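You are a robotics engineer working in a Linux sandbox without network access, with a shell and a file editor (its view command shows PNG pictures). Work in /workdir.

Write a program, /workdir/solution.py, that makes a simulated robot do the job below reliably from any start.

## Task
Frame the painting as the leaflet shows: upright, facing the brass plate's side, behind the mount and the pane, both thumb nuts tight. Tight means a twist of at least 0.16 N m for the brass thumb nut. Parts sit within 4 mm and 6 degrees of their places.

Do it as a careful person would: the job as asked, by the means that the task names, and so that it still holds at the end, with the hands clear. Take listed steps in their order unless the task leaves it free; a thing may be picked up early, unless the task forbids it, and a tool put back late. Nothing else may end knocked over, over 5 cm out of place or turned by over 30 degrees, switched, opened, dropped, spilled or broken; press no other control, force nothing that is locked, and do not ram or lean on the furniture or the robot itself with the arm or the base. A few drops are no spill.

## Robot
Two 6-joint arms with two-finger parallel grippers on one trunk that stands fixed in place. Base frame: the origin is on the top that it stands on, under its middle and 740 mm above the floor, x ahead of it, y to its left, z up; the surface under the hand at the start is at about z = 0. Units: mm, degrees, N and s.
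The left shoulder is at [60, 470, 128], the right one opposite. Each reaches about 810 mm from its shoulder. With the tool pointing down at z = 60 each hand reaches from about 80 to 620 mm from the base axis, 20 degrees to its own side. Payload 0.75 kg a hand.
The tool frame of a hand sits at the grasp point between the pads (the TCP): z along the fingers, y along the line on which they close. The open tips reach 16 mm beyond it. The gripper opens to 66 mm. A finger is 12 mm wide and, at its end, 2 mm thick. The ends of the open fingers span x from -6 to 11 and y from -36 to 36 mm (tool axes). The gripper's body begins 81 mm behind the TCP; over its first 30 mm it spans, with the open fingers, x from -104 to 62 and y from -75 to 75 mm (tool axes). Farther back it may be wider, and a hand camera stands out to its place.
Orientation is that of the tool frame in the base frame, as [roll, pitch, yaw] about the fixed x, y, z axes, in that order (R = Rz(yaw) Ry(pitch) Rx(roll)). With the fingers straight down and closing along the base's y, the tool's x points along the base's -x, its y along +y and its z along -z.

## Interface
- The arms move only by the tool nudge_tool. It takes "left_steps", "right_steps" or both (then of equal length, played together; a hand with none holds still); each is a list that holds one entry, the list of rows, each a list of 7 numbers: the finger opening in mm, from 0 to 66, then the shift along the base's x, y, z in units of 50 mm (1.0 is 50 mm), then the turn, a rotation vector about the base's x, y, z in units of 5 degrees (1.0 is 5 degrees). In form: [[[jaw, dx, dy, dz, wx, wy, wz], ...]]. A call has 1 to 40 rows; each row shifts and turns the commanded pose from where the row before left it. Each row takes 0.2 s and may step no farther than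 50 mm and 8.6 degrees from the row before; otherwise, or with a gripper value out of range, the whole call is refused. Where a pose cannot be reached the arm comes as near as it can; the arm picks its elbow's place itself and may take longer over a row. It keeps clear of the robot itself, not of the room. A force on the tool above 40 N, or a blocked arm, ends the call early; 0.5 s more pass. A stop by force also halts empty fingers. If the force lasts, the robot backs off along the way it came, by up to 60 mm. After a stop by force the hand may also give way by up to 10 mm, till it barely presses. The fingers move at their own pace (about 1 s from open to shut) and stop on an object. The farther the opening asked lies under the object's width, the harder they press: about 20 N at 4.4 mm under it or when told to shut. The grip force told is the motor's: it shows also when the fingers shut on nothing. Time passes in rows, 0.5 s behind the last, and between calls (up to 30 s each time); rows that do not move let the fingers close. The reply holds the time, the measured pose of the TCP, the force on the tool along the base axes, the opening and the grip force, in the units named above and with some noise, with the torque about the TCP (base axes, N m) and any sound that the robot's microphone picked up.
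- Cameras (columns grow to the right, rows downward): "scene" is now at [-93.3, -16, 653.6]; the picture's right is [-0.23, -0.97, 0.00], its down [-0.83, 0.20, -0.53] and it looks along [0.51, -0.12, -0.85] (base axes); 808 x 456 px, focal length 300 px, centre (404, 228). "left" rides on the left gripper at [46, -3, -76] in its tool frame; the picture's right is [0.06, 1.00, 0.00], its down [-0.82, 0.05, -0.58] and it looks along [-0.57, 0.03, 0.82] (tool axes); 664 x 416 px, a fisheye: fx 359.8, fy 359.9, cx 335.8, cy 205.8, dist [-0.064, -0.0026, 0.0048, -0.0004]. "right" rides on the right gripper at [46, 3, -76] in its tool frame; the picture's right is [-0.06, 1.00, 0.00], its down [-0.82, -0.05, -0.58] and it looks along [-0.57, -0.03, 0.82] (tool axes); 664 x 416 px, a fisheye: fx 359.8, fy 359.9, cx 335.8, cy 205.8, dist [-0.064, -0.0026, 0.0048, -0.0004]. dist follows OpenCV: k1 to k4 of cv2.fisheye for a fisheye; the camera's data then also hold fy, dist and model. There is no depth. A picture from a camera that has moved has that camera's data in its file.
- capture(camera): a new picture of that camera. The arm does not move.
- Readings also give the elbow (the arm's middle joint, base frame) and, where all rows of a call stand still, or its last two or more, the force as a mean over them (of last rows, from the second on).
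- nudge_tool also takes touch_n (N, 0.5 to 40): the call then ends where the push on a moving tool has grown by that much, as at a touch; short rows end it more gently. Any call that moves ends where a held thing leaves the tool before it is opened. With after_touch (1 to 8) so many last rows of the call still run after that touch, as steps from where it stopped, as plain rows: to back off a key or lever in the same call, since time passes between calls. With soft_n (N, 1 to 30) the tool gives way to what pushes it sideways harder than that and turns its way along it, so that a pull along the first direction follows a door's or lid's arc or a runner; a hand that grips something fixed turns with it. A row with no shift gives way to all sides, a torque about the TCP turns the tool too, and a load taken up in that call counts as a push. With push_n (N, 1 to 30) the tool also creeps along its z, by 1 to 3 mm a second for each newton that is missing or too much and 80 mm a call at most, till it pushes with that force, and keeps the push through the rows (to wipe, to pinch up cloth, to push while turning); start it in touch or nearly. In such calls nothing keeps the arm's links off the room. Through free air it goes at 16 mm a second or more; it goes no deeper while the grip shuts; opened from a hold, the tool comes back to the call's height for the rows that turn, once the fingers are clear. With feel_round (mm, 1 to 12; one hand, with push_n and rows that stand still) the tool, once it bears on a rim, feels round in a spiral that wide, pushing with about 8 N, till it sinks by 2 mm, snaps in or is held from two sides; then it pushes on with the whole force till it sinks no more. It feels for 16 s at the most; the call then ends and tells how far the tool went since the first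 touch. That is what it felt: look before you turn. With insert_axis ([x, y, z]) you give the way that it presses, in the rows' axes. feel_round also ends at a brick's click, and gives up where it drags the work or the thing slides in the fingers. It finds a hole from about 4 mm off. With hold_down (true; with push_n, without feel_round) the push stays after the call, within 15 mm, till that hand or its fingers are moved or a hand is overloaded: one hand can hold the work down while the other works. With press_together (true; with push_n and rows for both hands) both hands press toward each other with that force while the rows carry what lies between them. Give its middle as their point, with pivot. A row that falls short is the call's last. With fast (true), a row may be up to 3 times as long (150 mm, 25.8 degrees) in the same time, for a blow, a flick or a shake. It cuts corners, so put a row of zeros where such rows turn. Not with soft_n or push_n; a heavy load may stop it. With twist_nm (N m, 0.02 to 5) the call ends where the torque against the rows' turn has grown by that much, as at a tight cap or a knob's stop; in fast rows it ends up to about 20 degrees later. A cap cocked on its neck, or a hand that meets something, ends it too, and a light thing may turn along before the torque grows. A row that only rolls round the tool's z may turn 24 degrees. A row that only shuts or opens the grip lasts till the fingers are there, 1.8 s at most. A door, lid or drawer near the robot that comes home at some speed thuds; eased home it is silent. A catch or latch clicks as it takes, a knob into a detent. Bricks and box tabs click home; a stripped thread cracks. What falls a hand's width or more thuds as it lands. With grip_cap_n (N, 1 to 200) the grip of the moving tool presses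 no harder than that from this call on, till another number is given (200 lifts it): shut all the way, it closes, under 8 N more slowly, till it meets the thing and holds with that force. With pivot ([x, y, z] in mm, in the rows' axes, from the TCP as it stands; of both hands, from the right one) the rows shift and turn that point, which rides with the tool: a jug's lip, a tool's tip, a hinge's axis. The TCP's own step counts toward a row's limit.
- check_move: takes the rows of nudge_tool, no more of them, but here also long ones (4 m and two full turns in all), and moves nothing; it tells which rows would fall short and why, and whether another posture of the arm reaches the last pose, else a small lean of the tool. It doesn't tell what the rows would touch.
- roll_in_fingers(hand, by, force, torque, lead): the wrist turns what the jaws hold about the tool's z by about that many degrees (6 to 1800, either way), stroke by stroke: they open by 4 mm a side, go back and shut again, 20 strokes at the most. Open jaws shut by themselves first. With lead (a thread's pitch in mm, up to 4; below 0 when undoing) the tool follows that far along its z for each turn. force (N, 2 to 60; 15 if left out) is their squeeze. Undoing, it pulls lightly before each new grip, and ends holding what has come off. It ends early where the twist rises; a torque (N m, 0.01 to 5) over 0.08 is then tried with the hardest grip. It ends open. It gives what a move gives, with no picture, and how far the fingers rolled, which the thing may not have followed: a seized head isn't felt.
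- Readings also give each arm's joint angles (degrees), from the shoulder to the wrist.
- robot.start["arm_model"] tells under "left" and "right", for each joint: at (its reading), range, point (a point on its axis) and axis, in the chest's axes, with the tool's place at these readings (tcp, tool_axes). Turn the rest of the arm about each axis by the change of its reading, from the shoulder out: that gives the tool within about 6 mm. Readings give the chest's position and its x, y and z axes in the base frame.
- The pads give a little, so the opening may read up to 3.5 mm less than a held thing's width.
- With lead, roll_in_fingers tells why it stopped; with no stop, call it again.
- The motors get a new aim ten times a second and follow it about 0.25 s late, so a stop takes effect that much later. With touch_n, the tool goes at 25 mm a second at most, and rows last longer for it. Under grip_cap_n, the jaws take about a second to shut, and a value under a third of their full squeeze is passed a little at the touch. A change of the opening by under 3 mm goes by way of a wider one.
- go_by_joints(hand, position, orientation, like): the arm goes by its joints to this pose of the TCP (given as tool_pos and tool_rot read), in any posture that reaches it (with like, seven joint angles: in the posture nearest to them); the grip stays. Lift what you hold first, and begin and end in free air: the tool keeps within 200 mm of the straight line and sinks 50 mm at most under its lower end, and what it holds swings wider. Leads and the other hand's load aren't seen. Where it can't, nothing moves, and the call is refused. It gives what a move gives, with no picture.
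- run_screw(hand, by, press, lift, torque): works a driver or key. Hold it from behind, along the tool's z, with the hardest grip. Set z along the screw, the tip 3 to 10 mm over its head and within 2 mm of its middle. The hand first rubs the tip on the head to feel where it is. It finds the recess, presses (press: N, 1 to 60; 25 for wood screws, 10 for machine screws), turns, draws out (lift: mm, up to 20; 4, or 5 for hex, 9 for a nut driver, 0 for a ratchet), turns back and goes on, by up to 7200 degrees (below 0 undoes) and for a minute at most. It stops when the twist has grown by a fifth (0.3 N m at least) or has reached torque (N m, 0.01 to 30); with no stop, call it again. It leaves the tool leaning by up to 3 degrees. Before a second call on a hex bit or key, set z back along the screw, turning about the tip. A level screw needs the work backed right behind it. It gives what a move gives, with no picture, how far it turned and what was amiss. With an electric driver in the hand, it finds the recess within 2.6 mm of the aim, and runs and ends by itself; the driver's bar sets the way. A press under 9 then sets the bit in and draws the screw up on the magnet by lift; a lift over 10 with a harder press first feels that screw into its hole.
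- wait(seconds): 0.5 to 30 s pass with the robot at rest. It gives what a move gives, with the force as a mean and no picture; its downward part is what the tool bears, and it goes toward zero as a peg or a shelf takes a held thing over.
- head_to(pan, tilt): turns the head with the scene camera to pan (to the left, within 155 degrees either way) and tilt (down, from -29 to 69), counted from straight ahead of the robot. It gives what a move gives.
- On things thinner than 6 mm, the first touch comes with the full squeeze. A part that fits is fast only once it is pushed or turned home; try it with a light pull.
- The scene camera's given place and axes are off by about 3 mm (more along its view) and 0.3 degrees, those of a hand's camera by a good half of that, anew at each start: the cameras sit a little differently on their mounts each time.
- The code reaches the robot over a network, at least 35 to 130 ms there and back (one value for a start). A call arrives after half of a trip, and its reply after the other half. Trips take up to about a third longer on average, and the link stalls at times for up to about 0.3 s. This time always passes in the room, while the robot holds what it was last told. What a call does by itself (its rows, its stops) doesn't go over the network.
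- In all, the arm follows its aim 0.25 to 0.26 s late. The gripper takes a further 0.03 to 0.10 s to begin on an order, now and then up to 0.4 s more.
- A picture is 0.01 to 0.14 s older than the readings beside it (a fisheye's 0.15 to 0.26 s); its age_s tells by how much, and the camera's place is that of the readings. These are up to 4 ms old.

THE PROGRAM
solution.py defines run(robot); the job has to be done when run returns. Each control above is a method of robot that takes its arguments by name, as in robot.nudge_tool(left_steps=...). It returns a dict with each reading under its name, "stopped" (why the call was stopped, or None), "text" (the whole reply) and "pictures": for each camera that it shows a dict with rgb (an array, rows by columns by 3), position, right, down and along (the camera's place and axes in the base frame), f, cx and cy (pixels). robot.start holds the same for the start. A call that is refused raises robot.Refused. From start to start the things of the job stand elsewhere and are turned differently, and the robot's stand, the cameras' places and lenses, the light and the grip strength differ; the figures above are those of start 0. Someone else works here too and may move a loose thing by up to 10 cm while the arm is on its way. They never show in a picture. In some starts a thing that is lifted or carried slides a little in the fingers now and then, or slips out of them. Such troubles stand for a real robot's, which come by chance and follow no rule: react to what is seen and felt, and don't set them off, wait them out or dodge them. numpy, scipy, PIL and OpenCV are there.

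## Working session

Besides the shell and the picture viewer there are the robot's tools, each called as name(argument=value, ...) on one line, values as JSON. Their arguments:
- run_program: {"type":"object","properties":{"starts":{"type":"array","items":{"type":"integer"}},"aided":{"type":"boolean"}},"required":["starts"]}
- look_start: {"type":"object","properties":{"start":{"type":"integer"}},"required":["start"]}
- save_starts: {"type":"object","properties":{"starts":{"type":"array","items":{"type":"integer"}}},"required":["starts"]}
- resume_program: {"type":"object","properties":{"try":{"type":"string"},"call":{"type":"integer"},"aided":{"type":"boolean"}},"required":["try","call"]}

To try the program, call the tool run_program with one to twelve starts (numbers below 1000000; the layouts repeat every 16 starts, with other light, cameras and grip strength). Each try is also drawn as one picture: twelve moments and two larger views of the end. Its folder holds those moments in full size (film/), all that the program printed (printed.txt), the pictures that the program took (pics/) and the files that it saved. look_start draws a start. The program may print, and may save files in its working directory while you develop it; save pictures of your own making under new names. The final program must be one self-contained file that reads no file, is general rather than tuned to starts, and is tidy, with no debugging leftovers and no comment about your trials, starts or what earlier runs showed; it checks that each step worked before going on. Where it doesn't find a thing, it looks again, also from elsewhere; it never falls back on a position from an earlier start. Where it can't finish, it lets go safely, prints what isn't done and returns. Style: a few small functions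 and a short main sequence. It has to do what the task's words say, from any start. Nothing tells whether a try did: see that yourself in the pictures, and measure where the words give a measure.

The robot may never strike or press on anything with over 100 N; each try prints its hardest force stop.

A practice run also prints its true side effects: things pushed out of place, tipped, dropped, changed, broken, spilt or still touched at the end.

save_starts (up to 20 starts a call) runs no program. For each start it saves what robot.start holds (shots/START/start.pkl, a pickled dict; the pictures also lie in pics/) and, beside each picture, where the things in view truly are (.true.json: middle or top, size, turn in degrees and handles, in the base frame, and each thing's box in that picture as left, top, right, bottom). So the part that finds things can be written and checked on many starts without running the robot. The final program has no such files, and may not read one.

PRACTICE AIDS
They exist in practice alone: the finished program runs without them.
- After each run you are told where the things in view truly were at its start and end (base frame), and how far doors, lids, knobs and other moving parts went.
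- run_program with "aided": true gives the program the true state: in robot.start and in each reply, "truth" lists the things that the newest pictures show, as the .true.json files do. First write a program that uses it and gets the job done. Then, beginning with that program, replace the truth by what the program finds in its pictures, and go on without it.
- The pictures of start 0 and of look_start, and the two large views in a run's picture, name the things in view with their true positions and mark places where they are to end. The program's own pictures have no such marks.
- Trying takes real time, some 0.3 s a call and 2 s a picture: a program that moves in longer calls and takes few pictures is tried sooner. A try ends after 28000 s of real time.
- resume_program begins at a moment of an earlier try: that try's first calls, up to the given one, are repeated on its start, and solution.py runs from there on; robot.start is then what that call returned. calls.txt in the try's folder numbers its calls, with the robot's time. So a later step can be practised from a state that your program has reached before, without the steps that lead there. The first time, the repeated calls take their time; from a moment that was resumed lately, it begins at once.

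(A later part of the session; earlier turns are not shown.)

```bash
cd /workdir; f=runs/034_start242/trace.txt; n=$(grep -n "TROUBLE the pane does not" $f | head -1 | cut -d: -f1); m=$(grep -n "TROUBLE the pane sticks" $f | tail -1 | cut -d: -f1); sed -n "$m,\$p" $f | grep "pane5.*inhand\|TROUBLE" | sed -E 's/pane5\[[^|]*\|([^]]*)\]/\1/' | cut -c1-170 | head -48; grep END $f | head -9
```

```text
365 TROUBLE the pane sticks in its guides
380    = True  -0.8 -0.6 -0.8 mid [317.8 -45.9 225.4] TRUE [319.0, -45.0, 224.0] -90 1 inhand [45.2 -0.1 89.8 | -152.4 -0.1 90.2] Q r.63 l.54 r.63 l.54
391    = True  -0.2 -0.2 -0.5 mid [319.5 -48.3 199.4] TRUE [321.0, -47.0, 198.0] -90 0 inhand [45.0 -0.2 89.6 | -152.3 -0.1 90.3] Q r.56 l.48 r.59 l.50
396    = True  2.8 0.4 -0.8 mid [318.8 -49.8 188.9] TRUE [320.0, -48.0, 188.0] -90 3 inhand [48.3 -0.1 87.6 | -149.7 -0.1 90.2] Q r.32 l.44 r.59 l.58
399    = True  3.0 -0.3 -0.7 mid [317.9 -46.5 200.8] TRUE [319.0, -45.0, 200.0] -90 3 inhand [49.8 -0.1 86.6 | -148.6 -0.0 90.2] Q r.45 l.50 r.52 l.58
404    = True  -0.5 -0.4 -0.7 mid [319.4 -49.4 200.4] TRUE [321.0, -48.0, 200.0] -90 1 inhand [50.1 -0.2 87.1 | -148.5 -0.1 90.1] Q r.54 l.38 r.57 l.35
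409    = True  -0.2 0.2 -0.7 mid [321.  -52.2 191.6] TRUE [323.0, -51.0, 190.0] -90 1 inhand [49.7 -0.4 86.9 | -148.6 -0.2 90.1] Q r.57 l.43 r.59 l.42
412    = True  -1.2 -0.3 -0.7 mid [320.1 -50.2 203.9] TRUE [322.0, -49.0, 203.0] -90 2 inhand [49.4 -0.5 87.1 | -148.8 -0.2 90.0] Q r.56 l.32 r.56 l.33
416    = True  -0.8 -0.5 -0.6 mid [319.6 -49.4 200.2] TRUE [321.0, -48.0, 199.0] -90 1 inhand [49.5 -0.4 87.1 | -148.7 -0.2 90.1] Q r.57 l.33 r.58 l.34
421    = True  -0.4 -0.2 -0.4 mid [320.9 -52.2 191.4] TRUE [322.0, -51.0, 190.0] -90 1 inhand [49.5 -0.4 86.9 | -148.7 -0.2 90.0] Q r.58 l.39 r.59 l.40
424    = True  -1.9 -1.0 -0.4 mid [319.1 -50.2 210.1] TRUE [321.0, -49.0, 209.0] -90 2 inhand [49.2 -0.5 87.2 | -148.9 -0.2 90.0] Q r.61 l.34 r.63 l.43
428    = True  -0.8 -0.3 -0.6 mid [319.8 -48.6 200.9] TRUE [322.0, -47.0, 200.0] -90 1 inhand [49.4 -0.7 87.3 | -148.9 -0.3 89.9] Q r.55 l.37 r.55 l.36
433    = True  -0.3 -0.1 -0.7 mid [320.4 -51.9 191.1] TRUE [322.0, -51.0, 190.0] -90 1 inhand [49.3 -0.6 87.2 | -148.9 -0.3 90.0] Q r.62 l.50 r.63 l.50
436    = True  -1.5 -0.6 -0.9 mid [318.1 -50.2 205.8] TRUE [320.0, -49.0, 206.0] -90 2 inhand [49.4 -0.7 87.7 | -149.0 -0.3 90.0] Q r.48 l.31 r.52 l.26
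440    = True  -0.9 -0.5 -0.6 mid [319.1 -47.6 201.4] TRUE [321.0, -46.0, 200.0] -90 1 inhand [49.1 -0.7 87.7 | -149.2 -0.3 90.0] Q r.52 l.37 r.54 l.37
445    = True  -0.1 -0.1 -0.5 mid [320.6 -50.4 191.6] TRUE [322.0, -49.0, 191.0] -90 0 inhand [49.7 -0.7 87.5 | -148.8 -0.3 89.9] Q r.59 l.35 r.63 l.41
448    = True  -0.8 -1.0 -0.2 mid [320.6 -47.8 206.3] TRUE [322.0, -46.0, 206.0] -90 1 inhand [50.2 -0.4 87.3 | -148.5 -0.1 89.6] Q r.55 l.40 r.57 l.42
455    = True  -0.8 -0.4 -0.5 mid [318.8 -47.6 200.3] TRUE [320.0, -46.0, 200.0] -90 1 inhand [50.2 -0.5 87.4 | -148.5 -0.1 89.7] Q r.54 l.37 r.54 l.37
460    = True  0.7 -0.0 -0.5 mid [319.9 -48.4 189.5] TRUE [321.0, -46.0, 189.0] -90 2 inhand [51.1 -0.4 87.0 | -148.0 -0.1 89.7] Q r.49 l.30 r.54 l.35
463    = True  0.3 -0.5 -0.5 mid [318.4 -45.5 202. ] TRUE [320.0, -44.0, 202.0] -90 1 inhand [51.7 -0.5 86.6 | -147.6 -0.1 89.5] Q r.52 l.46 r.57 l.46
475    = True  -0.3 -0.3 -0.8 mid [318.8 -47.3 199.7] TRUE [320.0, -46.0, 199.0] -91 1 inhand [51.9 -0.4 86.4 | -147.5 -0.1 89.5] Q r.51 l.40 r.56 l.41
480    = True  -0.7 -0.7 -0.6 mid [319.1 -49.  201. ] TRUE [321.0, -47.0, 200.0] -91 1 inhand [51.9 -0.4 86.1 | -147.3 -0.1 89.4] Q r.52 l.42 r.56 l.44
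485    = True  1.5 0.2 -0.8 mid [319.5 -48.3 190.1] TRUE [321.0, -47.0, 189.0] -91 1 inhand [53.3 -0.5 84.8 | -146.2 -0.2 89.4] Q r.49 l.46 r.58 l.47
488    = True  0.5 -0.4 -0.5 mid [319.4 -47.  202.3] TRUE [321.0, -46.0, 202.0] -90 1 inhand [53.3 -0.6 84.8 | -146.2 -0.2 89.3] Q r.50 l.45 r.51 l.44
492    = True  -0.4 -0.4 -0.4 mid [318.9 -48.7 198.9] TRUE [320.0, -47.0, 198.0] -90 1 inhand [53.3 -0.6 84.8 | -146.2 -0.2 89.3] Q r.54 l.44 r.52 l.48
497    = True  0.4 0.2 -0.6 mid [319.8 -49.8 190.4] TRUE [321.0, -48.0, 190.0] -91 1 inhand [54.0 -0.5 84.6 | -145.7 -0.2 89.4] Q r.50 l.39 r.54 l.44
500    = True  0.9 -0.3 -0.5 mid [318.9 -46.7 203.3] TRUE [320.0, -46.0, 202.0] -91 1 inhand [55.1 -0.8 83.1 | -144.5 -0.3 89.2] Q r.46 l.43 r.52 l.50
500 TROUBLE the pane does not enter
515    = True  -4.7 -0.6 -0.2 mid [321.4 -51.4 224. ] TRUE [323.0, -50.0, 223.0] -90 5 inhand [44.8 0.0 98.8 | -155.4 0.0 89.6] Q r.19 l.38 r.64 l.42
526    = True  -0.6 -0.4 -0.8 mid [318.7 -49.9 200.3] TRUE [320.0, -49.0, 199.0] -91 1 inhand [44.7 -0.3 98.7 | -155.2 -0.1 89.8] Q r.54 l.43 r.56 l.43
534    = True  -0.3 -0.3 -0.7 mid [318.9 -48.3 199.6] TRUE [320.0, -47.0, 198.0] -90 1 inhand [44.7 -0.4 98.6 | -155.2 -0.2 89.9] Q r.54 l.40 r.55 l.43
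538    = True  -0.7 -0.3 -0.7 mid [319.2 -49.3 201.2] TRUE [321.0, -48.0, 200.0] -90 1 inhand [44.7 -0.7 98.8 | -155.2 -0.4 89.9] Q r.57 l.47 r.58 l.47
541    = True  1.3 0.9 -0.5 mid [319.9 -50.1 178.1] TRUE [321.0, -49.0, 177.0] -90 1 inhand [45.1 -0.7 98.6 | -155.1 -0.3 89.8] Q r.56 l.59 r.57 l.61
543    = True  0.1 0.2 -0.3 mid [320.1 -49.2 176.3] TRUE [321.0, -48.0, 175.0] -90 0 inhand [44.8 -0.6 98.7 | -155.1 -0.3 89.8] Q r.57 r.59
545    = True  -0.1 0.3 -0.5 mid [319.9 -50.1 149. ] TRUE [321.0, -49.0, 148.0] -90 1 inhand [44.7 -0.6 98.9 | -155.2 -0.3 89.8] Q r.59 r.62
547    = True  -0.1 -0.3 -0.6 mid [320.4 -50.5 126.9] TRUE [321.0, -49.0, 126.0] -90 0 inhand [44.8 -0.4 98.9 | -155.2 -0.2 89.8] Q r.62 r.61
549    = True  0.2 0.1 -0.8 mid [319.5 -49.7  97.3] TRUE [320.0, -49.0, 96.0] -90 0 inhand [44.8 -0.2 98.8 | -155.1 -0.0 89.9] Q r.53 r.54
555 END plinth0[329.8 -50.2 0.8 | 0.0 0.0 -0.4]
555 END leaflet1[508.0 -382.8 1.1 | -0.2 0.2 -5.1]
555 END block2[275.1 263.7 -0.1 | 0.0 0.0 36.6]
555 END painting3[339.3 -50.2 35.8 | 0.2 0.0 -0.4]
555 END mount4[332.1 -50.3 36.6 | 0.3 -1.3 -0.3]
555 END pane5[319.8 -50.0 36.8 | 0.2 -0.6 -0.4]
555 END top rail6[388.1 -293.4 -1.4 | 0.0 0.1 13.5]
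555 END side7[330.5 37.2 35.8 | -0.1 -0.2 89.8]
555 END side8[328.8 -137.1 35.7 | 0.1 -0.1 -90.7]
```

```bash
cd /workdir && ls dev runs | head -100 && cat dev/build.sh
```

```text
dev:
build.sh
cal1.pkl
cal1.py
cal2.py
cal3.py
col.py
ctx.sh
dims.py
e1.py
e2.py
ed.py
explib.py
explib2.py
fing.py
harness.py
jl.py
kin.py
lag.py
lag2.py
lag3.py
lag4.py
lag5.py
lag6.py
lag7.py
lag8.py
lag9.py
mont.py
nutfit.py
nz.py
off.py
resume.py
scan.py
show.py
src_013
src_015
src_026
src_031
t.py
t_block.py
t_bore.py
t_drift.py
t_dry.py
t_enter.py
t_fall.py
t_fallr.py
t_ident.py
t_leaf.py
t_nutfit.py
t_nutfit2.py
t_nutid.py
t_nutside.py
t_p2.py
t_pane.py
t_plan.py
t_rail.py
t_sag.py
t_step.py
t_survey.py
t_tint.py
t_x.py
t_y.py
tf.py
tn.sh
tr.sh
vis0.py
x_audit.py
x_noise.py
x_notight.py
x_nut.py
x_park.py
x_res.py
x_state.py
x_stick.py
x_torque.py

runs:
002_start7
003_start7
004_start3
005_start12
005_start14
005_start2
006_start0
006_start1
006_start10
006_start11
006_start2
006_start3
006_start4
006_start5
006_start6
006_start7
006_start8
006_start9
007_start3
007_start6
008_start3
008_start6
009_start3
#!/bin/bash
# build.sh [extra.py ...]  -> solution.py with harness ; build.sh final -> clean
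cd /workdir
if [ "$1" = final ]; then cat src/*.py > solution.py; else cat src/*.py "$@" dev/harness.py > solution.py; fi
cat src/*.py > /tmp/prog.py; grep -q '^def run' /tmp/prog.py || echo 'def run(robot): pass' >> /tmp/prog.py; cat dev/harness.py >> /tmp/prog.py
python3 -c "import ast;ast.parse(open('/workdir/solution.py').read())" && wc -l solution.py
```

```bash
cd /workdir && dev/build.sh final && awk 'length>120' solution.py | wc -l && rm -rf dev/src_035 && cp -r src dev/src_035 && python3 -c "
import importlib.util
s=importlib.util.spec_from_file_location('s','solution.py');m=importlib.util.module_from_spec(s);s.loader.exec_module(m);print('ok')" && (python3 -m pyflakes solution.py 2>&1 | head); ls runs | tail -5
```

```text
1940 solution.py
0
ok
python3.13: No module named pyflakes
033_start253
034_start239
034_start242
034_start245
034_start247
```

run_program(starts=[312,313,314,315,316,317,318,319,320,321,322,323])

```text
start 312: the program ran to its end; ended at 1245 s after 666 calls; force stops 0; side effects: none; picture: runs/035_start312/film.png
truly, at the start (base frame, mm): grooved frame side middle [95.0, -146.0, 52.0], turned -94.0 degrees; grooved frame side middle [226.0, -182.0, 52.0], turned -17.0 degrees; wheat field painting middle [216.0, 282.0, 65.0], turned -125.0 degrees; cream window mount middle [306.0, 218.0, 65.0], turned -125.0 degrees; clear pane middle [261.0, 250.0, 65.0], turned -125.0 degrees; frame top rail middle [326.0, -267.0, 11.0], turned 80.0 degrees; brass thumb nut middle [151.0, -272.0, 11.0], turned -101.0 degrees; brass thumb nut middle [215.0, -471.0, 11.0], turned 107.0 degrees; slate plinth middle [280.0, 0.0, 83.0], turned -90.0 degrees; slotted block middle [261.0, 250.0, 15.0], turned -125.0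 degrees; leaflet middle [517.0, -256.0, 133.0], turned -84.0 degrees
truly, at the end (base frame, mm): grooved frame side middle [281.0, -80.0, 88.0], turned -90.0 degrees; grooved frame side middle [278.0, 86.0, 88.0], turned 93.0 degrees; wheat field painting middle [289.0, 2.0, 87.0], turned -89.0 degrees; cream window mount middle [279.0, 3.0, 87.0], turned -89.0 degrees; clear pane middle [270.0, 3.0, 87.0], turned -89.0 degrees; frame top rail middle [279.0, 3.0, 145.0], turned 91.0 degrees; brass thumb nut middle [280.0, -83.0, 166.0], turned -108.0 degrees; brass thumb nut middle [278.0, 89.0, 166.0], turned 84.0 degrees; slotted block middle [261.0, 250.0, 15.0], turned -126.0 degrees; leaflet middle [517.0, -256.0, 133.0], turned -84.0 degrees
left thumb nut: the thumb nut is not where it was
left thumb nut: the right hand does not get to the thumb nut
The painting is framed.

start 313: the program ran to its end; ended at 1208 s after 638 calls; force stops 0; side effects: none; picture: runs/035_start313/film.png
truly, at the start (base frame, mm): grooved frame side middle [236.0, -163.0, 52.0], turned 16.0 degrees; grooved frame side middle [195.0, -264.0, 52.0], turned -116.0 degrees; wheat field painting middle [115.0, 247.0, 65.0], turned -67.0 degrees; cream window mount middle [216.0, 290.0, 65.0], turned -67.0 degrees; clear pane middle [165.0, 268.0, 65.0], turned -67.0 degrees; frame top rail middle [103.0, -135.0, 11.0], turned -90.0 degrees; brass thumb nut middle [170.0, -368.0, 11.0], turned -31.0 degrees; brass thumb nut middle [298.0, -417.0, 11.0], turned 143.0 degrees; slate plinth middle [280.0, 0.0, 83.0], turned -90.0 degrees; slotted block middle [165.0, 268.0, 15.0], turned -67.0 degrees; leaflet middle [451.0, -372.0, 133.0], turned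 -87.0 degrees
truly, at the end (base frame, mm): grooved frame side middle [281.0, 84.0, 88.0], turned 90.0 degrees; grooved frame side middle [278.0, -82.0, 88.0], turned -90.0 degrees; wheat field painting middle [289.0, 0.0, 87.0], turned -91.0 degrees; cream window mount middle [279.0, 1.0, 87.0], turned -91.0 degrees; clear pane middle [270.0, 2.0, 87.0], turned -91.0 degrees; frame top rail middle [280.0, 1.0, 145.0], turned -91.0 degrees; brass thumb nut middle [281.0, 87.0, 166.0], turned 177.0 degrees; brass thumb nut middle [278.0, -85.0, 166.0], turned 169.0 degrees; leaflet middle [451.0, -372.0, 133.0], turned -87.0 degrees; slotted block middle [165.0, 268.0, 15.0], turned -67.0 degrees
The painting is framed.

start 314: the program ran to its end; ended at 1315 s after 640 calls; force stops 0; side effects: none; picture: runs/035_start314/film.png
truly, at the start (base frame, mm): grooved frame side middle [377.0, -119.0, 52.0], turned 112.0 degrees; grooved frame side middle [170.0, -140.0, 52.0], turned -90.0 degrees; wheat field painting middle [251.0, 419.0, 65.0], turned -125.0 degrees; cream window mount middle [341.0, 357.0, 65.0], turned -125.0 degrees; clear pane middle [296.0, 388.0, 65.0], turned -125.0 degrees; frame top rail middle [462.0, 37.0, 11.0], turned 85.0 degrees; brass thumb nut middle [370.0, -299.0, 11.0], turned -121.0 degrees; brass thumb nut middle [401.0, -222.0, 11.0], turned -29.0 degrees; slate plinth middle [330.0, 100.0, 83.0], turned -90.0 degrees; slotted block middle [296.0, 388.0, 15.0], turned -125.0 degrees; leaflet middle [611.0, -243.0, 133.0], turned -89.0 degrees
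truly, at the end (base frame, mm): grooved frame side middle [329.0, 176.0, 88.0], turned 91.0 degrees; grooved frame side middle [326.0, 10.0, 88.0], turned -92.0 degrees; wheat field painting middle [337.0, 93.0, 87.0], turned -91.0 degrees; cream window mount middle [327.0, 95.0, 87.0], turned -91.0 degrees; clear pane middle [318.0, 94.0, 87.0], turned -91.0 degrees; frame top rail middle [327.0, 93.0, 145.0], turned 89.0 degrees; brass thumb nut middle [329.0, 179.0, 166.0], turned -144.0 degrees; brass thumb nut middle [326.0, 7.0, 166.0], turned 62.0 degrees; slotted block middle [296.0, 388.0, 15.0], turned -125.0 degrees
The painting is framed.

start 315: the program ran to its end; ended at 1229 s after 634 calls; force stops 0; side effects: none; picture: runs/035_start315/film.png
truly, at the start (base frame, mm): grooved frame side middle [340.0, -267.0, 52.0], turned 174.0 degrees; grooved frame side middle [295.0, -266.0, 52.0], turned 6.0 degrees; wheat field painting middle [312.0, 203.0, 65.0], turned -65.0 degrees; cream window mount middle [411.0, 251.0, 65.0], turned -65.0 degrees; clear pane middle [362.0, 227.0, 65.0], turned -65.0 degrees; frame top rail middle [109.0, -150.0, 11.0], turned -50.0 degrees; brass thumb nut middle [339.0, -359.0, 11.0], turned -83.0 degrees; brass thumb nut middle [201.0, -388.0, 11.0], turned 103.0 degrees; leaflet middle [572.0, -319.0, 133.0], turned -81.0 degrees; slate plinth middle [330.0, -50.0, 83.0], turned -90.0 degrees; slotted block middle [362.0, 227.0, 15.0], turned -65.0 degrees
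truly, at the end (base frame, mm): grooved frame side middle [328.0, -130.0, 88.0], turned -92.0 degrees; grooved frame side middle [330.0, 35.0, 88.0], turned 91.0 degrees; wheat field painting middle [339.0, -48.0, 87.0], turned -91.0 degrees; cream window mount middle [329.0, -47.0, 87.0], turned -91.0 degrees; clear pane middle [319.0, -47.0, 87.0], turned -91.0 degrees; frame top rail middle [329.0, -48.0, 145.0], turned -91.0 degrees; brass thumb nut middle [328.0, -133.0, 166.0], turned -51.0 degrees; brass thumb nut middle [330.0, 39.0, 166.0], turned 135.0 degrees; slotted block middle [362.0, 227.0, 15.0], turned -65.0 degrees; leaflet middle [572.0, -319.0, 133.0], turned -81.0 degrees
The painting is framed.

start 316: the program ran to its end; ended at 1270 s after 682 calls; force stops 0; side effects: none; picture: runs/035_start316/film.png
truly, at the start (base frame, mm): grooved frame side middle [109.0, -153.0, 52.0], turned -22.0 degrees; grooved frame side middle [247.0, -226.0, 52.0], turned -16.0 degrees; wheat field painting middle [166.0, 230.0, 65.0], turned -53.0 degrees; cream window mount middle [254.0, 296.0, 65.0], turned -53.0 degrees; clear pane middle [210.0, 263.0, 65.0], turned -53.0 degrees; frame top rail middle [356.0, -351.0, 11.0], turned 57.0 degrees; brass thumb nut middle [157.0, -235.0, 11.0], turned -72.0 degrees; brass thumb nut middle [235.0, -374.0, 11.0], turned -9.0 degrees; slate plinth middle [280.0, 0.0, 83.0], turned -90.0 degrees; slotted block middle [210.0, 263.0, 15.0], turned -53.0 degrees; leaflet middle [559.0, -348.0, 133.0], turned -91.0 degrees
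truly, at the end (base frame, mm): grooved frame side middle [277.0, 80.0, 88.0], turned 91.0 degrees; grooved frame side middle [275.0, -84.0, 88.0], turned -91.0 degrees; wheat field painting middle [286.0, -2.0, 87.0], turned -91.0 degrees; cream window mount middle [276.0, -2.0, 87.0], turned -91.0 degrees; clear pane middle [267.0, -2.0, 87.0], turned -91.0 degrees; frame top rail middle [276.0, -2.0, 145.0], turned 89.0 degrees; brass thumb nut middle [275.0, -89.0, 166.0], turned -108.0 degrees; brass thumb nut middle [277.0, 83.0, 166.0], turned -88.0 degrees; slotted block middle [210.0, 263.0, 15.0], turned -53.0 degrees; leaflet middle [559.0, -348.0, 133.0], turned -91.0 degrees
The painting is framed.

start 317: the program ran to its end; ended at 1221 s after 608 calls; force stops 0; side effects: none; picture: runs/035_start317/film.png
truly, at the start (base frame, mm): grooved frame side middle [143.0, -132.0, 52.0], turned -167.0 degrees; grooved frame side middle [159.0, -237.0, 52.0], turned 113.0 degrees; wheat field painting middle [312.0, 360.0, 65.0], turned -119.0 degrees; cream window mount middle [408.0, 306.0, 65.0], turned -119.0 degrees; clear pane middle [360.0, 333.0, 65.0], turned -119.0 degrees; frame top rail middle [301.0, -187.0, 11.0], turned -78.0 degrees; brass thumb nut middle [285.0, -359.0, 11.0], turned -91.0 degrees; brass thumb nut middle [250.0, -503.0, 11.0], turned 119.0 degrees; slate plinth middle [230.0, 50.0, 83.0], turned -90.0 degrees; slotted block middle [360.0, 333.0, 15.0], turned -119.0 degrees; leaflet middle [510.0, -326.0, 133.0], turned -91.0 degrees
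truly, at the end (base frame, mm): grooved frame side middle [229.0, 128.0, 88.0], turned 92.0 degrees; grooved frame side middle [230.0, -37.0, 88.0], turned -89.0 degrees; wheat field painting middle [239.0, 45.0, 87.0], turned -90.0 degrees; cream window mount middle [229.0, 44.0, 87.0], turned -90.0 degrees; clear pane middle [220.0, 44.0, 87.0], turned -90.0 degrees; frame top rail middle [229.0, 45.0, 145.0], turned 90.0 degrees; brass thumb nut middle [230.0, -40.0, 166.0], turned -55.0 degrees; brass thumb nut middle [229.0, 132.0, 166.0], turned 37.0 degrees; slotted block middle [361.0, 333.0, 15.0], turned -119.0 degrees; leaflet middle [510.0, -326.0, 133.0], turned -91.0 degrees
The painting is framed.

start 318: the program ran to its end; ended at 1801 s after 801 calls; force stops 0; side effects: none; picture: runs/035_start318/film.png
truly, at the start (base frame, mm): grooved frame side middle [173.0, -84.0, 52.0], turned -5.0 degrees; grooved frame side middle [180.0, -235.0, 52.0], turned 56.0 degrees; wheat field painting middle [164.0, 305.0, 65.0], turned -98.0 degrees; cream window mount middle [273.0, 289.0, 65.0], turned -98.0 degrees; clear pane middle [219.0, 297.0, 65.0], turned -98.0 degrees; frame top rail middle [299.0, -253.0, 11.0], turned 71.0 degrees; brass thumb nut middle [147.0, -367.0, 11.0], turned -129.0 degrees; brass thumb nut middle [357.0, -404.0, 11.0], turned -93.0 degrees; slate plinth middle [280.0, 0.0, 83.0], turned -90.0 degrees; slotted block middle [219.0, 297.0, 15.0], turned -98.0 degrees; leaflet middle [498.0, -391.0, 133.0], turned -91.0 degrees
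truly, at the end (base frame, mm): grooved frame side middle [285.0, -86.0, 88.0], turned -88.0 degrees; grooved frame side middle [282.0, 79.0, 88.0], turned 91.0 degrees; wheat field painting middle [293.0, -3.0, 87.0], turned -89.0 degrees; cream window mount middle [284.0, -4.0, 87.0], turned -89.0 degrees; clear pane middle [274.0, -3.0, 87.0], turned -89.0 degrees; frame top rail middle [283.0, -4.0, 145.0], turned 91.0 degrees; brass thumb nut middle [282.0, 82.0, 166.0], turned 75.0 degrees; brass thumb nut middle [285.0, -90.0, 166.0], turned -165.0 degrees; leaflet middle [498.0, -391.0, 133.0], turned -91.0 degrees; slotted block middle [219.0, 297.0, 15.0], turned -98.0 degrees
right side: the right arm was stopped in row 9 (right hand): the held thing left the tool; the commanded pose is now the measured one
left side: the side is not where it was
left side: the side is not where it was
left side: the side is not seen in the fingers
left side: the side is not where it was
left side: the side is not where it was
left side: the side is not where it was
left side: the side is not where it was
left side: the side is not where it was
left side: the side is not where it was
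left side: the side is not where it was
The painting is framed.

start 319: the program ran to its end; ended at 1248 s after 646 calls; force stops 0; side effects: none; picture: runs/035_start319/film.png
truly, at the start (base frame, mm): grooved frame side middle [233.0, -209.0, 52.0], turned 99.0 degrees; grooved frame side middle [155.0, -297.0, 52.0], turned 8.0 degrees; wheat field painting middle [98.0, 265.0, 65.0], turned -83.0 degrees; cream window mount middle [207.0, 278.0, 65.0], turned -83.0 degrees; clear pane middle [153.0, 272.0, 65.0], turned -83.0 degrees; frame top rail middle [339.0, -258.0, 11.0], turned -103.0 degrees; brass thumb nut middle [192.0, -373.0, 11.0], turned -59.0 degrees; brass thumb nut middle [294.0, -500.0, 11.0], turned -4.0 degrees; slate plinth middle [280.0, 0.0, 83.0], turned -90.0 degrees; slotted block middle [153.0, 272.0, 15.0], turned -83.0 degrees; leaflet middle [547.0, -360.0, 133.0], turned -93.0 degrees
truly, at the end (base frame, mm): grooved frame side middle [279.0, 83.0, 88.0], turned 92.0 degrees; grooved frame side middle [280.0, -82.0, 88.0], turned -92.0 degrees; wheat field painting middle [289.0, 0.0, 87.0], turned -90.0 degrees; cream window mount middle [280.0, 1.0, 87.0], turned -90.0 degrees; clear pane middle [270.0, 1.0, 87.0], turned -90.0 degrees; frame top rail middle [280.0, 1.0, 145.0], turned -90.0 degrees; brass thumb nut middle [279.0, 86.0, 166.0], turned -98.0 degrees; brass thumb nut middle [280.0, -86.0, 166.0], turned 113.0 degrees; slotted block middle [153.0, 272.0, 15.0], turned -83.0 degrees; leaflet middle [547.0, -360.0, 133.0], turned -93.0 degrees
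The painting is framed.

start 320: the program ran to its end; ended at 1251 s after 653 calls; force stops 0; side effects: none; picture: runs/035_start320/film.png
truly, at the start (base frame, mm): grooved frame side middle [234.0, -77.0, 52.0], turned 4.0 degrees; grooved frame side middle [134.0, -86.0, 52.0], turned 125.0 degrees; wheat field painting middle [362.0, 295.0, 65.0], turned -112.0 degrees; cream window mount middle [464.0, 254.0, 65.0], turned -112.0 degrees; clear pane middle [413.0, 274.0, 65.0], turned -112.0 degrees; frame top rail middle [257.0, -374.0, 11.0], turned -5.0 degrees; brass thumb nut middle [165.0, -209.0, 11.0], turned -72.0 degrees; brass thumb nut middle [366.0, -454.0, 11.0], turned 168.0 degrees; slate plinth middle [330.0, 50.0, 83.0], turned -90.0 degrees; slotted block middle [413.0, 274.0, 15.0], turned -112.0 degrees; leaflet middle [597.0, -237.0, 133.0], turned -98.0 degrees
truly, at the end (base frame, mm): grooved frame side middle [329.0, 132.0, 88.0], turned 92.0 degrees; grooved frame side middle [333.0, -32.0, 88.0], turned -89.0 degrees; wheat field painting middle [341.0, 51.0, 87.0], turned -88.0 degrees; cream window mount middle [331.0, 50.0, 87.0], turned -88.0 degrees; clear pane middle [322.0, 50.0, 87.0], turned -88.0 degrees; frame top rail middle [331.0, 50.0, 145.0], turned -89.0 degrees; brass thumb nut middle [329.0, 135.0, 166.0], turned -31.0 degrees; brass thumb nut middle [333.0, -37.0, 166.0], turned -37.0 degrees; slotted block middle [412.0, 275.0, 15.0], turned -112.0 degrees
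The painting is framed.

start 321: the program ran to its end; ended at 1062 s after 551 calls; force stops 0; side effects: none; picture: runs/035_start321/film.png
truly, at the start (base frame, mm): grooved frame side middle [160.0, -69.0, 52.0], turned 175.0 degrees; grooved frame side middle [278.0, -171.0, 52.0], turned 43.0 degrees; wheat field painting middle [266.0, 307.0, 65.0], turned -67.0 degrees; cream window mount middle [367.0, 351.0, 65.0], turned -67.0 degrees; clear pane middle [316.0, 329.0, 65.0], turned -67.0 degrees; frame top rail middle [179.0, 80.0, 11.0], turned -105.0 degrees; brass thumb nut middle [275.0, -288.0, 11.0], turned -116.0 degrees; brass thumb nut middle [360.0, -423.0, 11.0], turned -131.0 degrees; slate plinth middle [330.0, 100.0, 83.0], turned -90.0 degrees; leaflet middle [546.0, -280.0, 133.0], turned -106.0 degrees; slotted block middle [316.0, 329.0, 15.0], turned -67.0 degrees
truly, at the end (base frame, mm): grooved frame side middle [328.0, 179.0, 88.0], turned 91.0 degrees; grooved frame side middle [327.0, 14.0, 88.0], turned -92.0 degrees; wheat field painting middle [337.0, 97.0, 87.0], turned -90.0 degrees; cream window mount middle [328.0, 96.0, 87.0], turned -90.0 degrees; clear pane middle [319.0, 97.0, 87.0], turned -90.0 degrees; frame top rail middle [328.0, 96.0, 145.0], turned -90.0 degrees; brass thumb nut middle [19.0, 35.0, 12.0], turned 178.0 degrees; brass thumb nut middle [327.0, 11.0, 166.0], turned 100.0 degrees; slotted block middle [316.0, 329.0, 15.0], turned -67.0 degrees; leaflet middle [546.0, -280.0, 133.0], turned -106.0 degrees
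left thumb nut: the left arm was stopped in row 8 (left hand): the held thing left the tool; the commanded pose is now the measured one
left thumb nut: the part is not to be found
Not done: left thumb nut.

start 322: the program ran to its end; ended at 1222 s after 621 calls; force stops 0; side effects: none; picture: runs/035_start322/film.png
truly, at the start (base frame, mm): grooved frame side middle [284.0, -225.0, 52.0], turned 1.0 degrees; grooved frame side middle [300.0, -342.0, 52.0], turned 12.0 degrees; wheat field painting middle [230.0, 229.0, 65.0], turned -53.0 degrees; cream window mount middle [318.0, 295.0, 65.0], turned -53.0 degrees; clear pane middle [274.0, 262.0, 65.0], turned -53.0 degrees; frame top rail middle [390.0, -292.0, 11.0], turned -76.0 degrees; brass thumb nut middle [182.0, -265.0, 11.0], turned -16.0 degrees; brass thumb nut middle [234.0, -396.0, 11.0], turned -86.0 degrees; slotted block middle [274.0, 262.0, 15.0], turned -53.0 degrees; slate plinth middle [330.0, -50.0, 83.0], turned -90.0 degrees; leaflet middle [603.0, -388.0, 133.0], turned -95.0 degrees
truly, at the end (base frame, mm): grooved frame side middle [326.0, 40.0, 88.0], turned 92.0 degrees; grooved frame side middle [328.0, -126.0, 88.0], turned -91.0 degrees; wheat field painting middle [337.0, -42.0, 87.0], turned -89.0 degrees; cream window mount middle [327.0, -42.0, 87.0], turned -89.0 degrees; clear pane middle [318.0, -43.0, 87.0], turned -89.0 degrees; frame top rail middle [327.0, -44.0, 145.0], turned -89.0 degrees; brass thumb nut middle [328.0, -129.0, 166.0], turned 71.0 degrees; brass thumb nut middle [326.0, 43.0, 166.0], turned 131.0 degrees; slotted block middle [274.0, 262.0, 15.0], turned -53.0 degrees; leaflet middle [603.0, -388.0, 133.0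], turned -95.0 degrees
The painting is framed.

start 323: the program ran to its end; ended at 1278 s after 668 calls; force stops 0; side effects: none; picture: runs/035_start323/film.png
truly, at the start (base frame, mm): grooved frame side middle [203.0, -187.0, 52.0], turned 155.0 degrees; grooved frame side middle [126.0, -151.0, 52.0], turned 17.0 degrees; wheat field painting middle [167.0, 294.0, 65.0], turned -121.0 degrees; cream window mount middle [261.0, 237.0, 65.0], turned -121.0 degrees; clear pane middle [214.0, 265.0, 65.0], turned -121.0 degrees; frame top rail middle [346.0, -315.0, 11.0], turned 105.0 degrees; brass thumb nut middle [201.0, -321.0, 11.0], turned -80.0 degrees; brass thumb nut middle [191.0, -397.0, 11.0], turned 104.0 degrees; slate plinth middle [280.0, 0.0, 83.0], turned -90.0 degrees; leaflet middle [524.0, -235.0, 133.0], turned -89.0 degrees; slotted block middle [214.0, 265.0, 15.0], turned -121.0 degrees
truly, at the end (base frame, mm): grooved frame side middle [281.0, -82.0, 88.0], turned -92.0 degrees; grooved frame side middle [281.0, 83.0, 88.0], turned 91.0 degrees; wheat field painting middle [290.0, 1.0, 87.0], turned -90.0 degrees; cream window mount middle [281.0, 1.0, 87.0], turned -90.0 degrees; clear pane middle [272.0, 0.0, 87.0], turned -90.0 degrees; frame top rail middle [281.0, 1.0, 145.0], turned -90.0 degrees; brass thumb nut middle [281.0, -86.0, 166.0], turned -83.0 degrees; brass thumb nut middle [281.0, 86.0, 166.0], turned -67.0 degrees; slotted block middle [214.0, 265.0, 15.0], turned -121.0 degrees; leaflet middle [524.0, -235.0, 133.0], turned -89.0 degrees
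right side: the fingers do not hold the side
The painting is framed.
```

View /workdir/runs/035_start321/film.png

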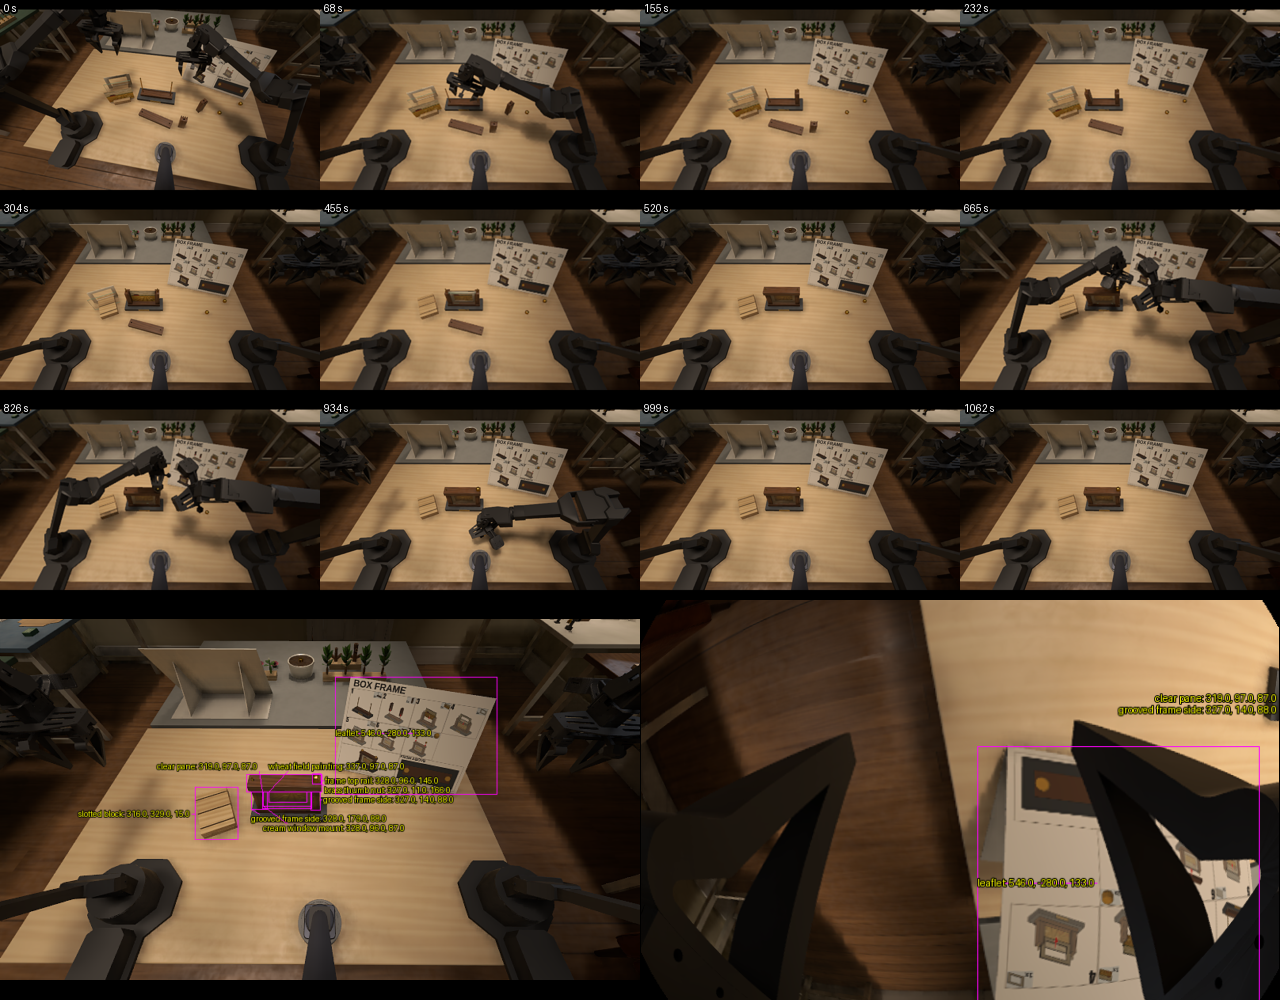

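```bash
cd /workdir; ls runs/035_start318; cat runs/035_start318/printed.txt; head -150 runs/035_start318/calls.txt | cut -c1-150 | tail -120
```

```text
calls.txt
film
film.png
pics
printed.txt
solution.py
right side: the right arm was stopped in row 9 (right hand): the held thing left the tool; the commanded pose is now the measured one
left side: the side is not where it was
left side: the side is not where it was
left side: the side is not seen in the fingers
left side: the side is not where it was
left side: the side is not where it was
left side: the side is not where it was
left side: the side is not where it was
left side: the side is not where it was
left side: the side is not where it was
left side: the side is not where it was
The painting is framed.
31 87.2 s nudge_tool
32 87.3 s capture
33 90.7 s nudge_tool
34 90.7 s capture
35 93.4 s nudge_tool
36 95.0 s nudge_tool
37 97.3 s nudge_tool
38 97.3 s capture
39 97.4 s capture
40 100.8 s nudge_tool
41 102.2 s nudge_tool
42 104.4 s nudge_tool
43 105.2 s go_by_joints
44 109.8 s nudge_tool
45 110.9 s head_to
46 111.0 s capture
47 123.4 s nudge_tool
48 123.5 s capture
49 126.4 s nudge_tool
50 126.5 s capture
51 129.1 s nudge_tool
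52 130.3 s nudge_tool
53 131.9 s nudge_tool
54 134.3 s nudge_tool
55 134.4 s capture
56 134.5 s capture
57 141.0 s nudge_tool
58 148.2 s nudge_tool
59 149.0 s go_by_joints
60 149.1 s capture
61 149.2 s capture
62 152.0 s nudge_tool
63 152.1 s capture
64 152.2 s capture
65 156.5 s nudge_tool
66 156.6 s capture
67 156.7 s capture
68 158.7 s nudge_tool
69 158.8 s capture
70 161.1 s nudge_tool
71 161.2 s capture
72 163.6 s nudge_tool
73 163.7 s capture
74 166.2 s nudge_tool
75 166.3 s capture
76 168.9 s nudge_tool
77 169.0 s capture
78 170.9 s nudge_tool
79 173.3 s nudge_tool
80 173.4 s capture
81 173.5 s capture
82 181.7 s nudge_tool
83 188.0 s nudge_tool
84 189.1 s head_to
85 189.2 s capture
86 193.7 s nudge_tool
87 193.8 s capture
88 202.2 s nudge_tool
89 210.8 s nudge_tool
90 210.9 s capture
91 216.0 s nudge_tool
92 217.1 s head_to
93 217.2 s capture
94 224.8 s nudge_tool
95 224.9 s capture
96 233.4 s nudge_tool
97 243.3 s nudge_tool
98 243.4 s capture
99 249.6 s nudge_tool
100 250.7 s head_to
101 250.8 s capture
102 258.6 s nudge_tool
103 258.7 s capture
104 267.3 s nudge_tool
105 277.5 s nudge_tool
106 277.6 s capture
107 279.4 s nudge_tool
108 279.5 s capture
109 282.0 s nudge_tool
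110 283.4 s nudge_tool
111 284.8 s nudge_tool
112 286.9 s nudge_tool
113 287.0 s capture
114 287.1 s capture
115 287.6 s capture
116 287.8 s capture
117 290.2 s nudge_tool
118 290.3 s capture
119 290.4 s capture
120 297.0 s nudge_tool
121 297.1 s capture
122 297.2 s capture
123 299.9 s nudge_tool
124 301.1 s nudge_tool
125 302.3 s nudge_tool
126 303.7 s nudge_tool
127 305.1 s nudge_tool
128 307.5 s nudge_tool
129 315.1 s nudge_tool
130 316.2 s head_to
131 316.3 s capture
132 323.1 s nudge_tool
133 323.2 s capture
134 334.1 s nudge_tool
135 343.1 s nudge_tool
136 343.9 s go_by_joints
137 344.0 s capture
138 354.0 s nudge_tool
139 355.1 s head_to
140 355.2 s capture
141 365.2 s nudge_tool
142 365.3 s capture
143 376.5 s nudge_tool
144 385.4 s nudge_tool
145 385.5 s capture
146 399.5 s nudge_tool
147 400.6 s head_to
148 400.7 s capture
149 411.2 s nudge_tool
150 411.3 s capture
```

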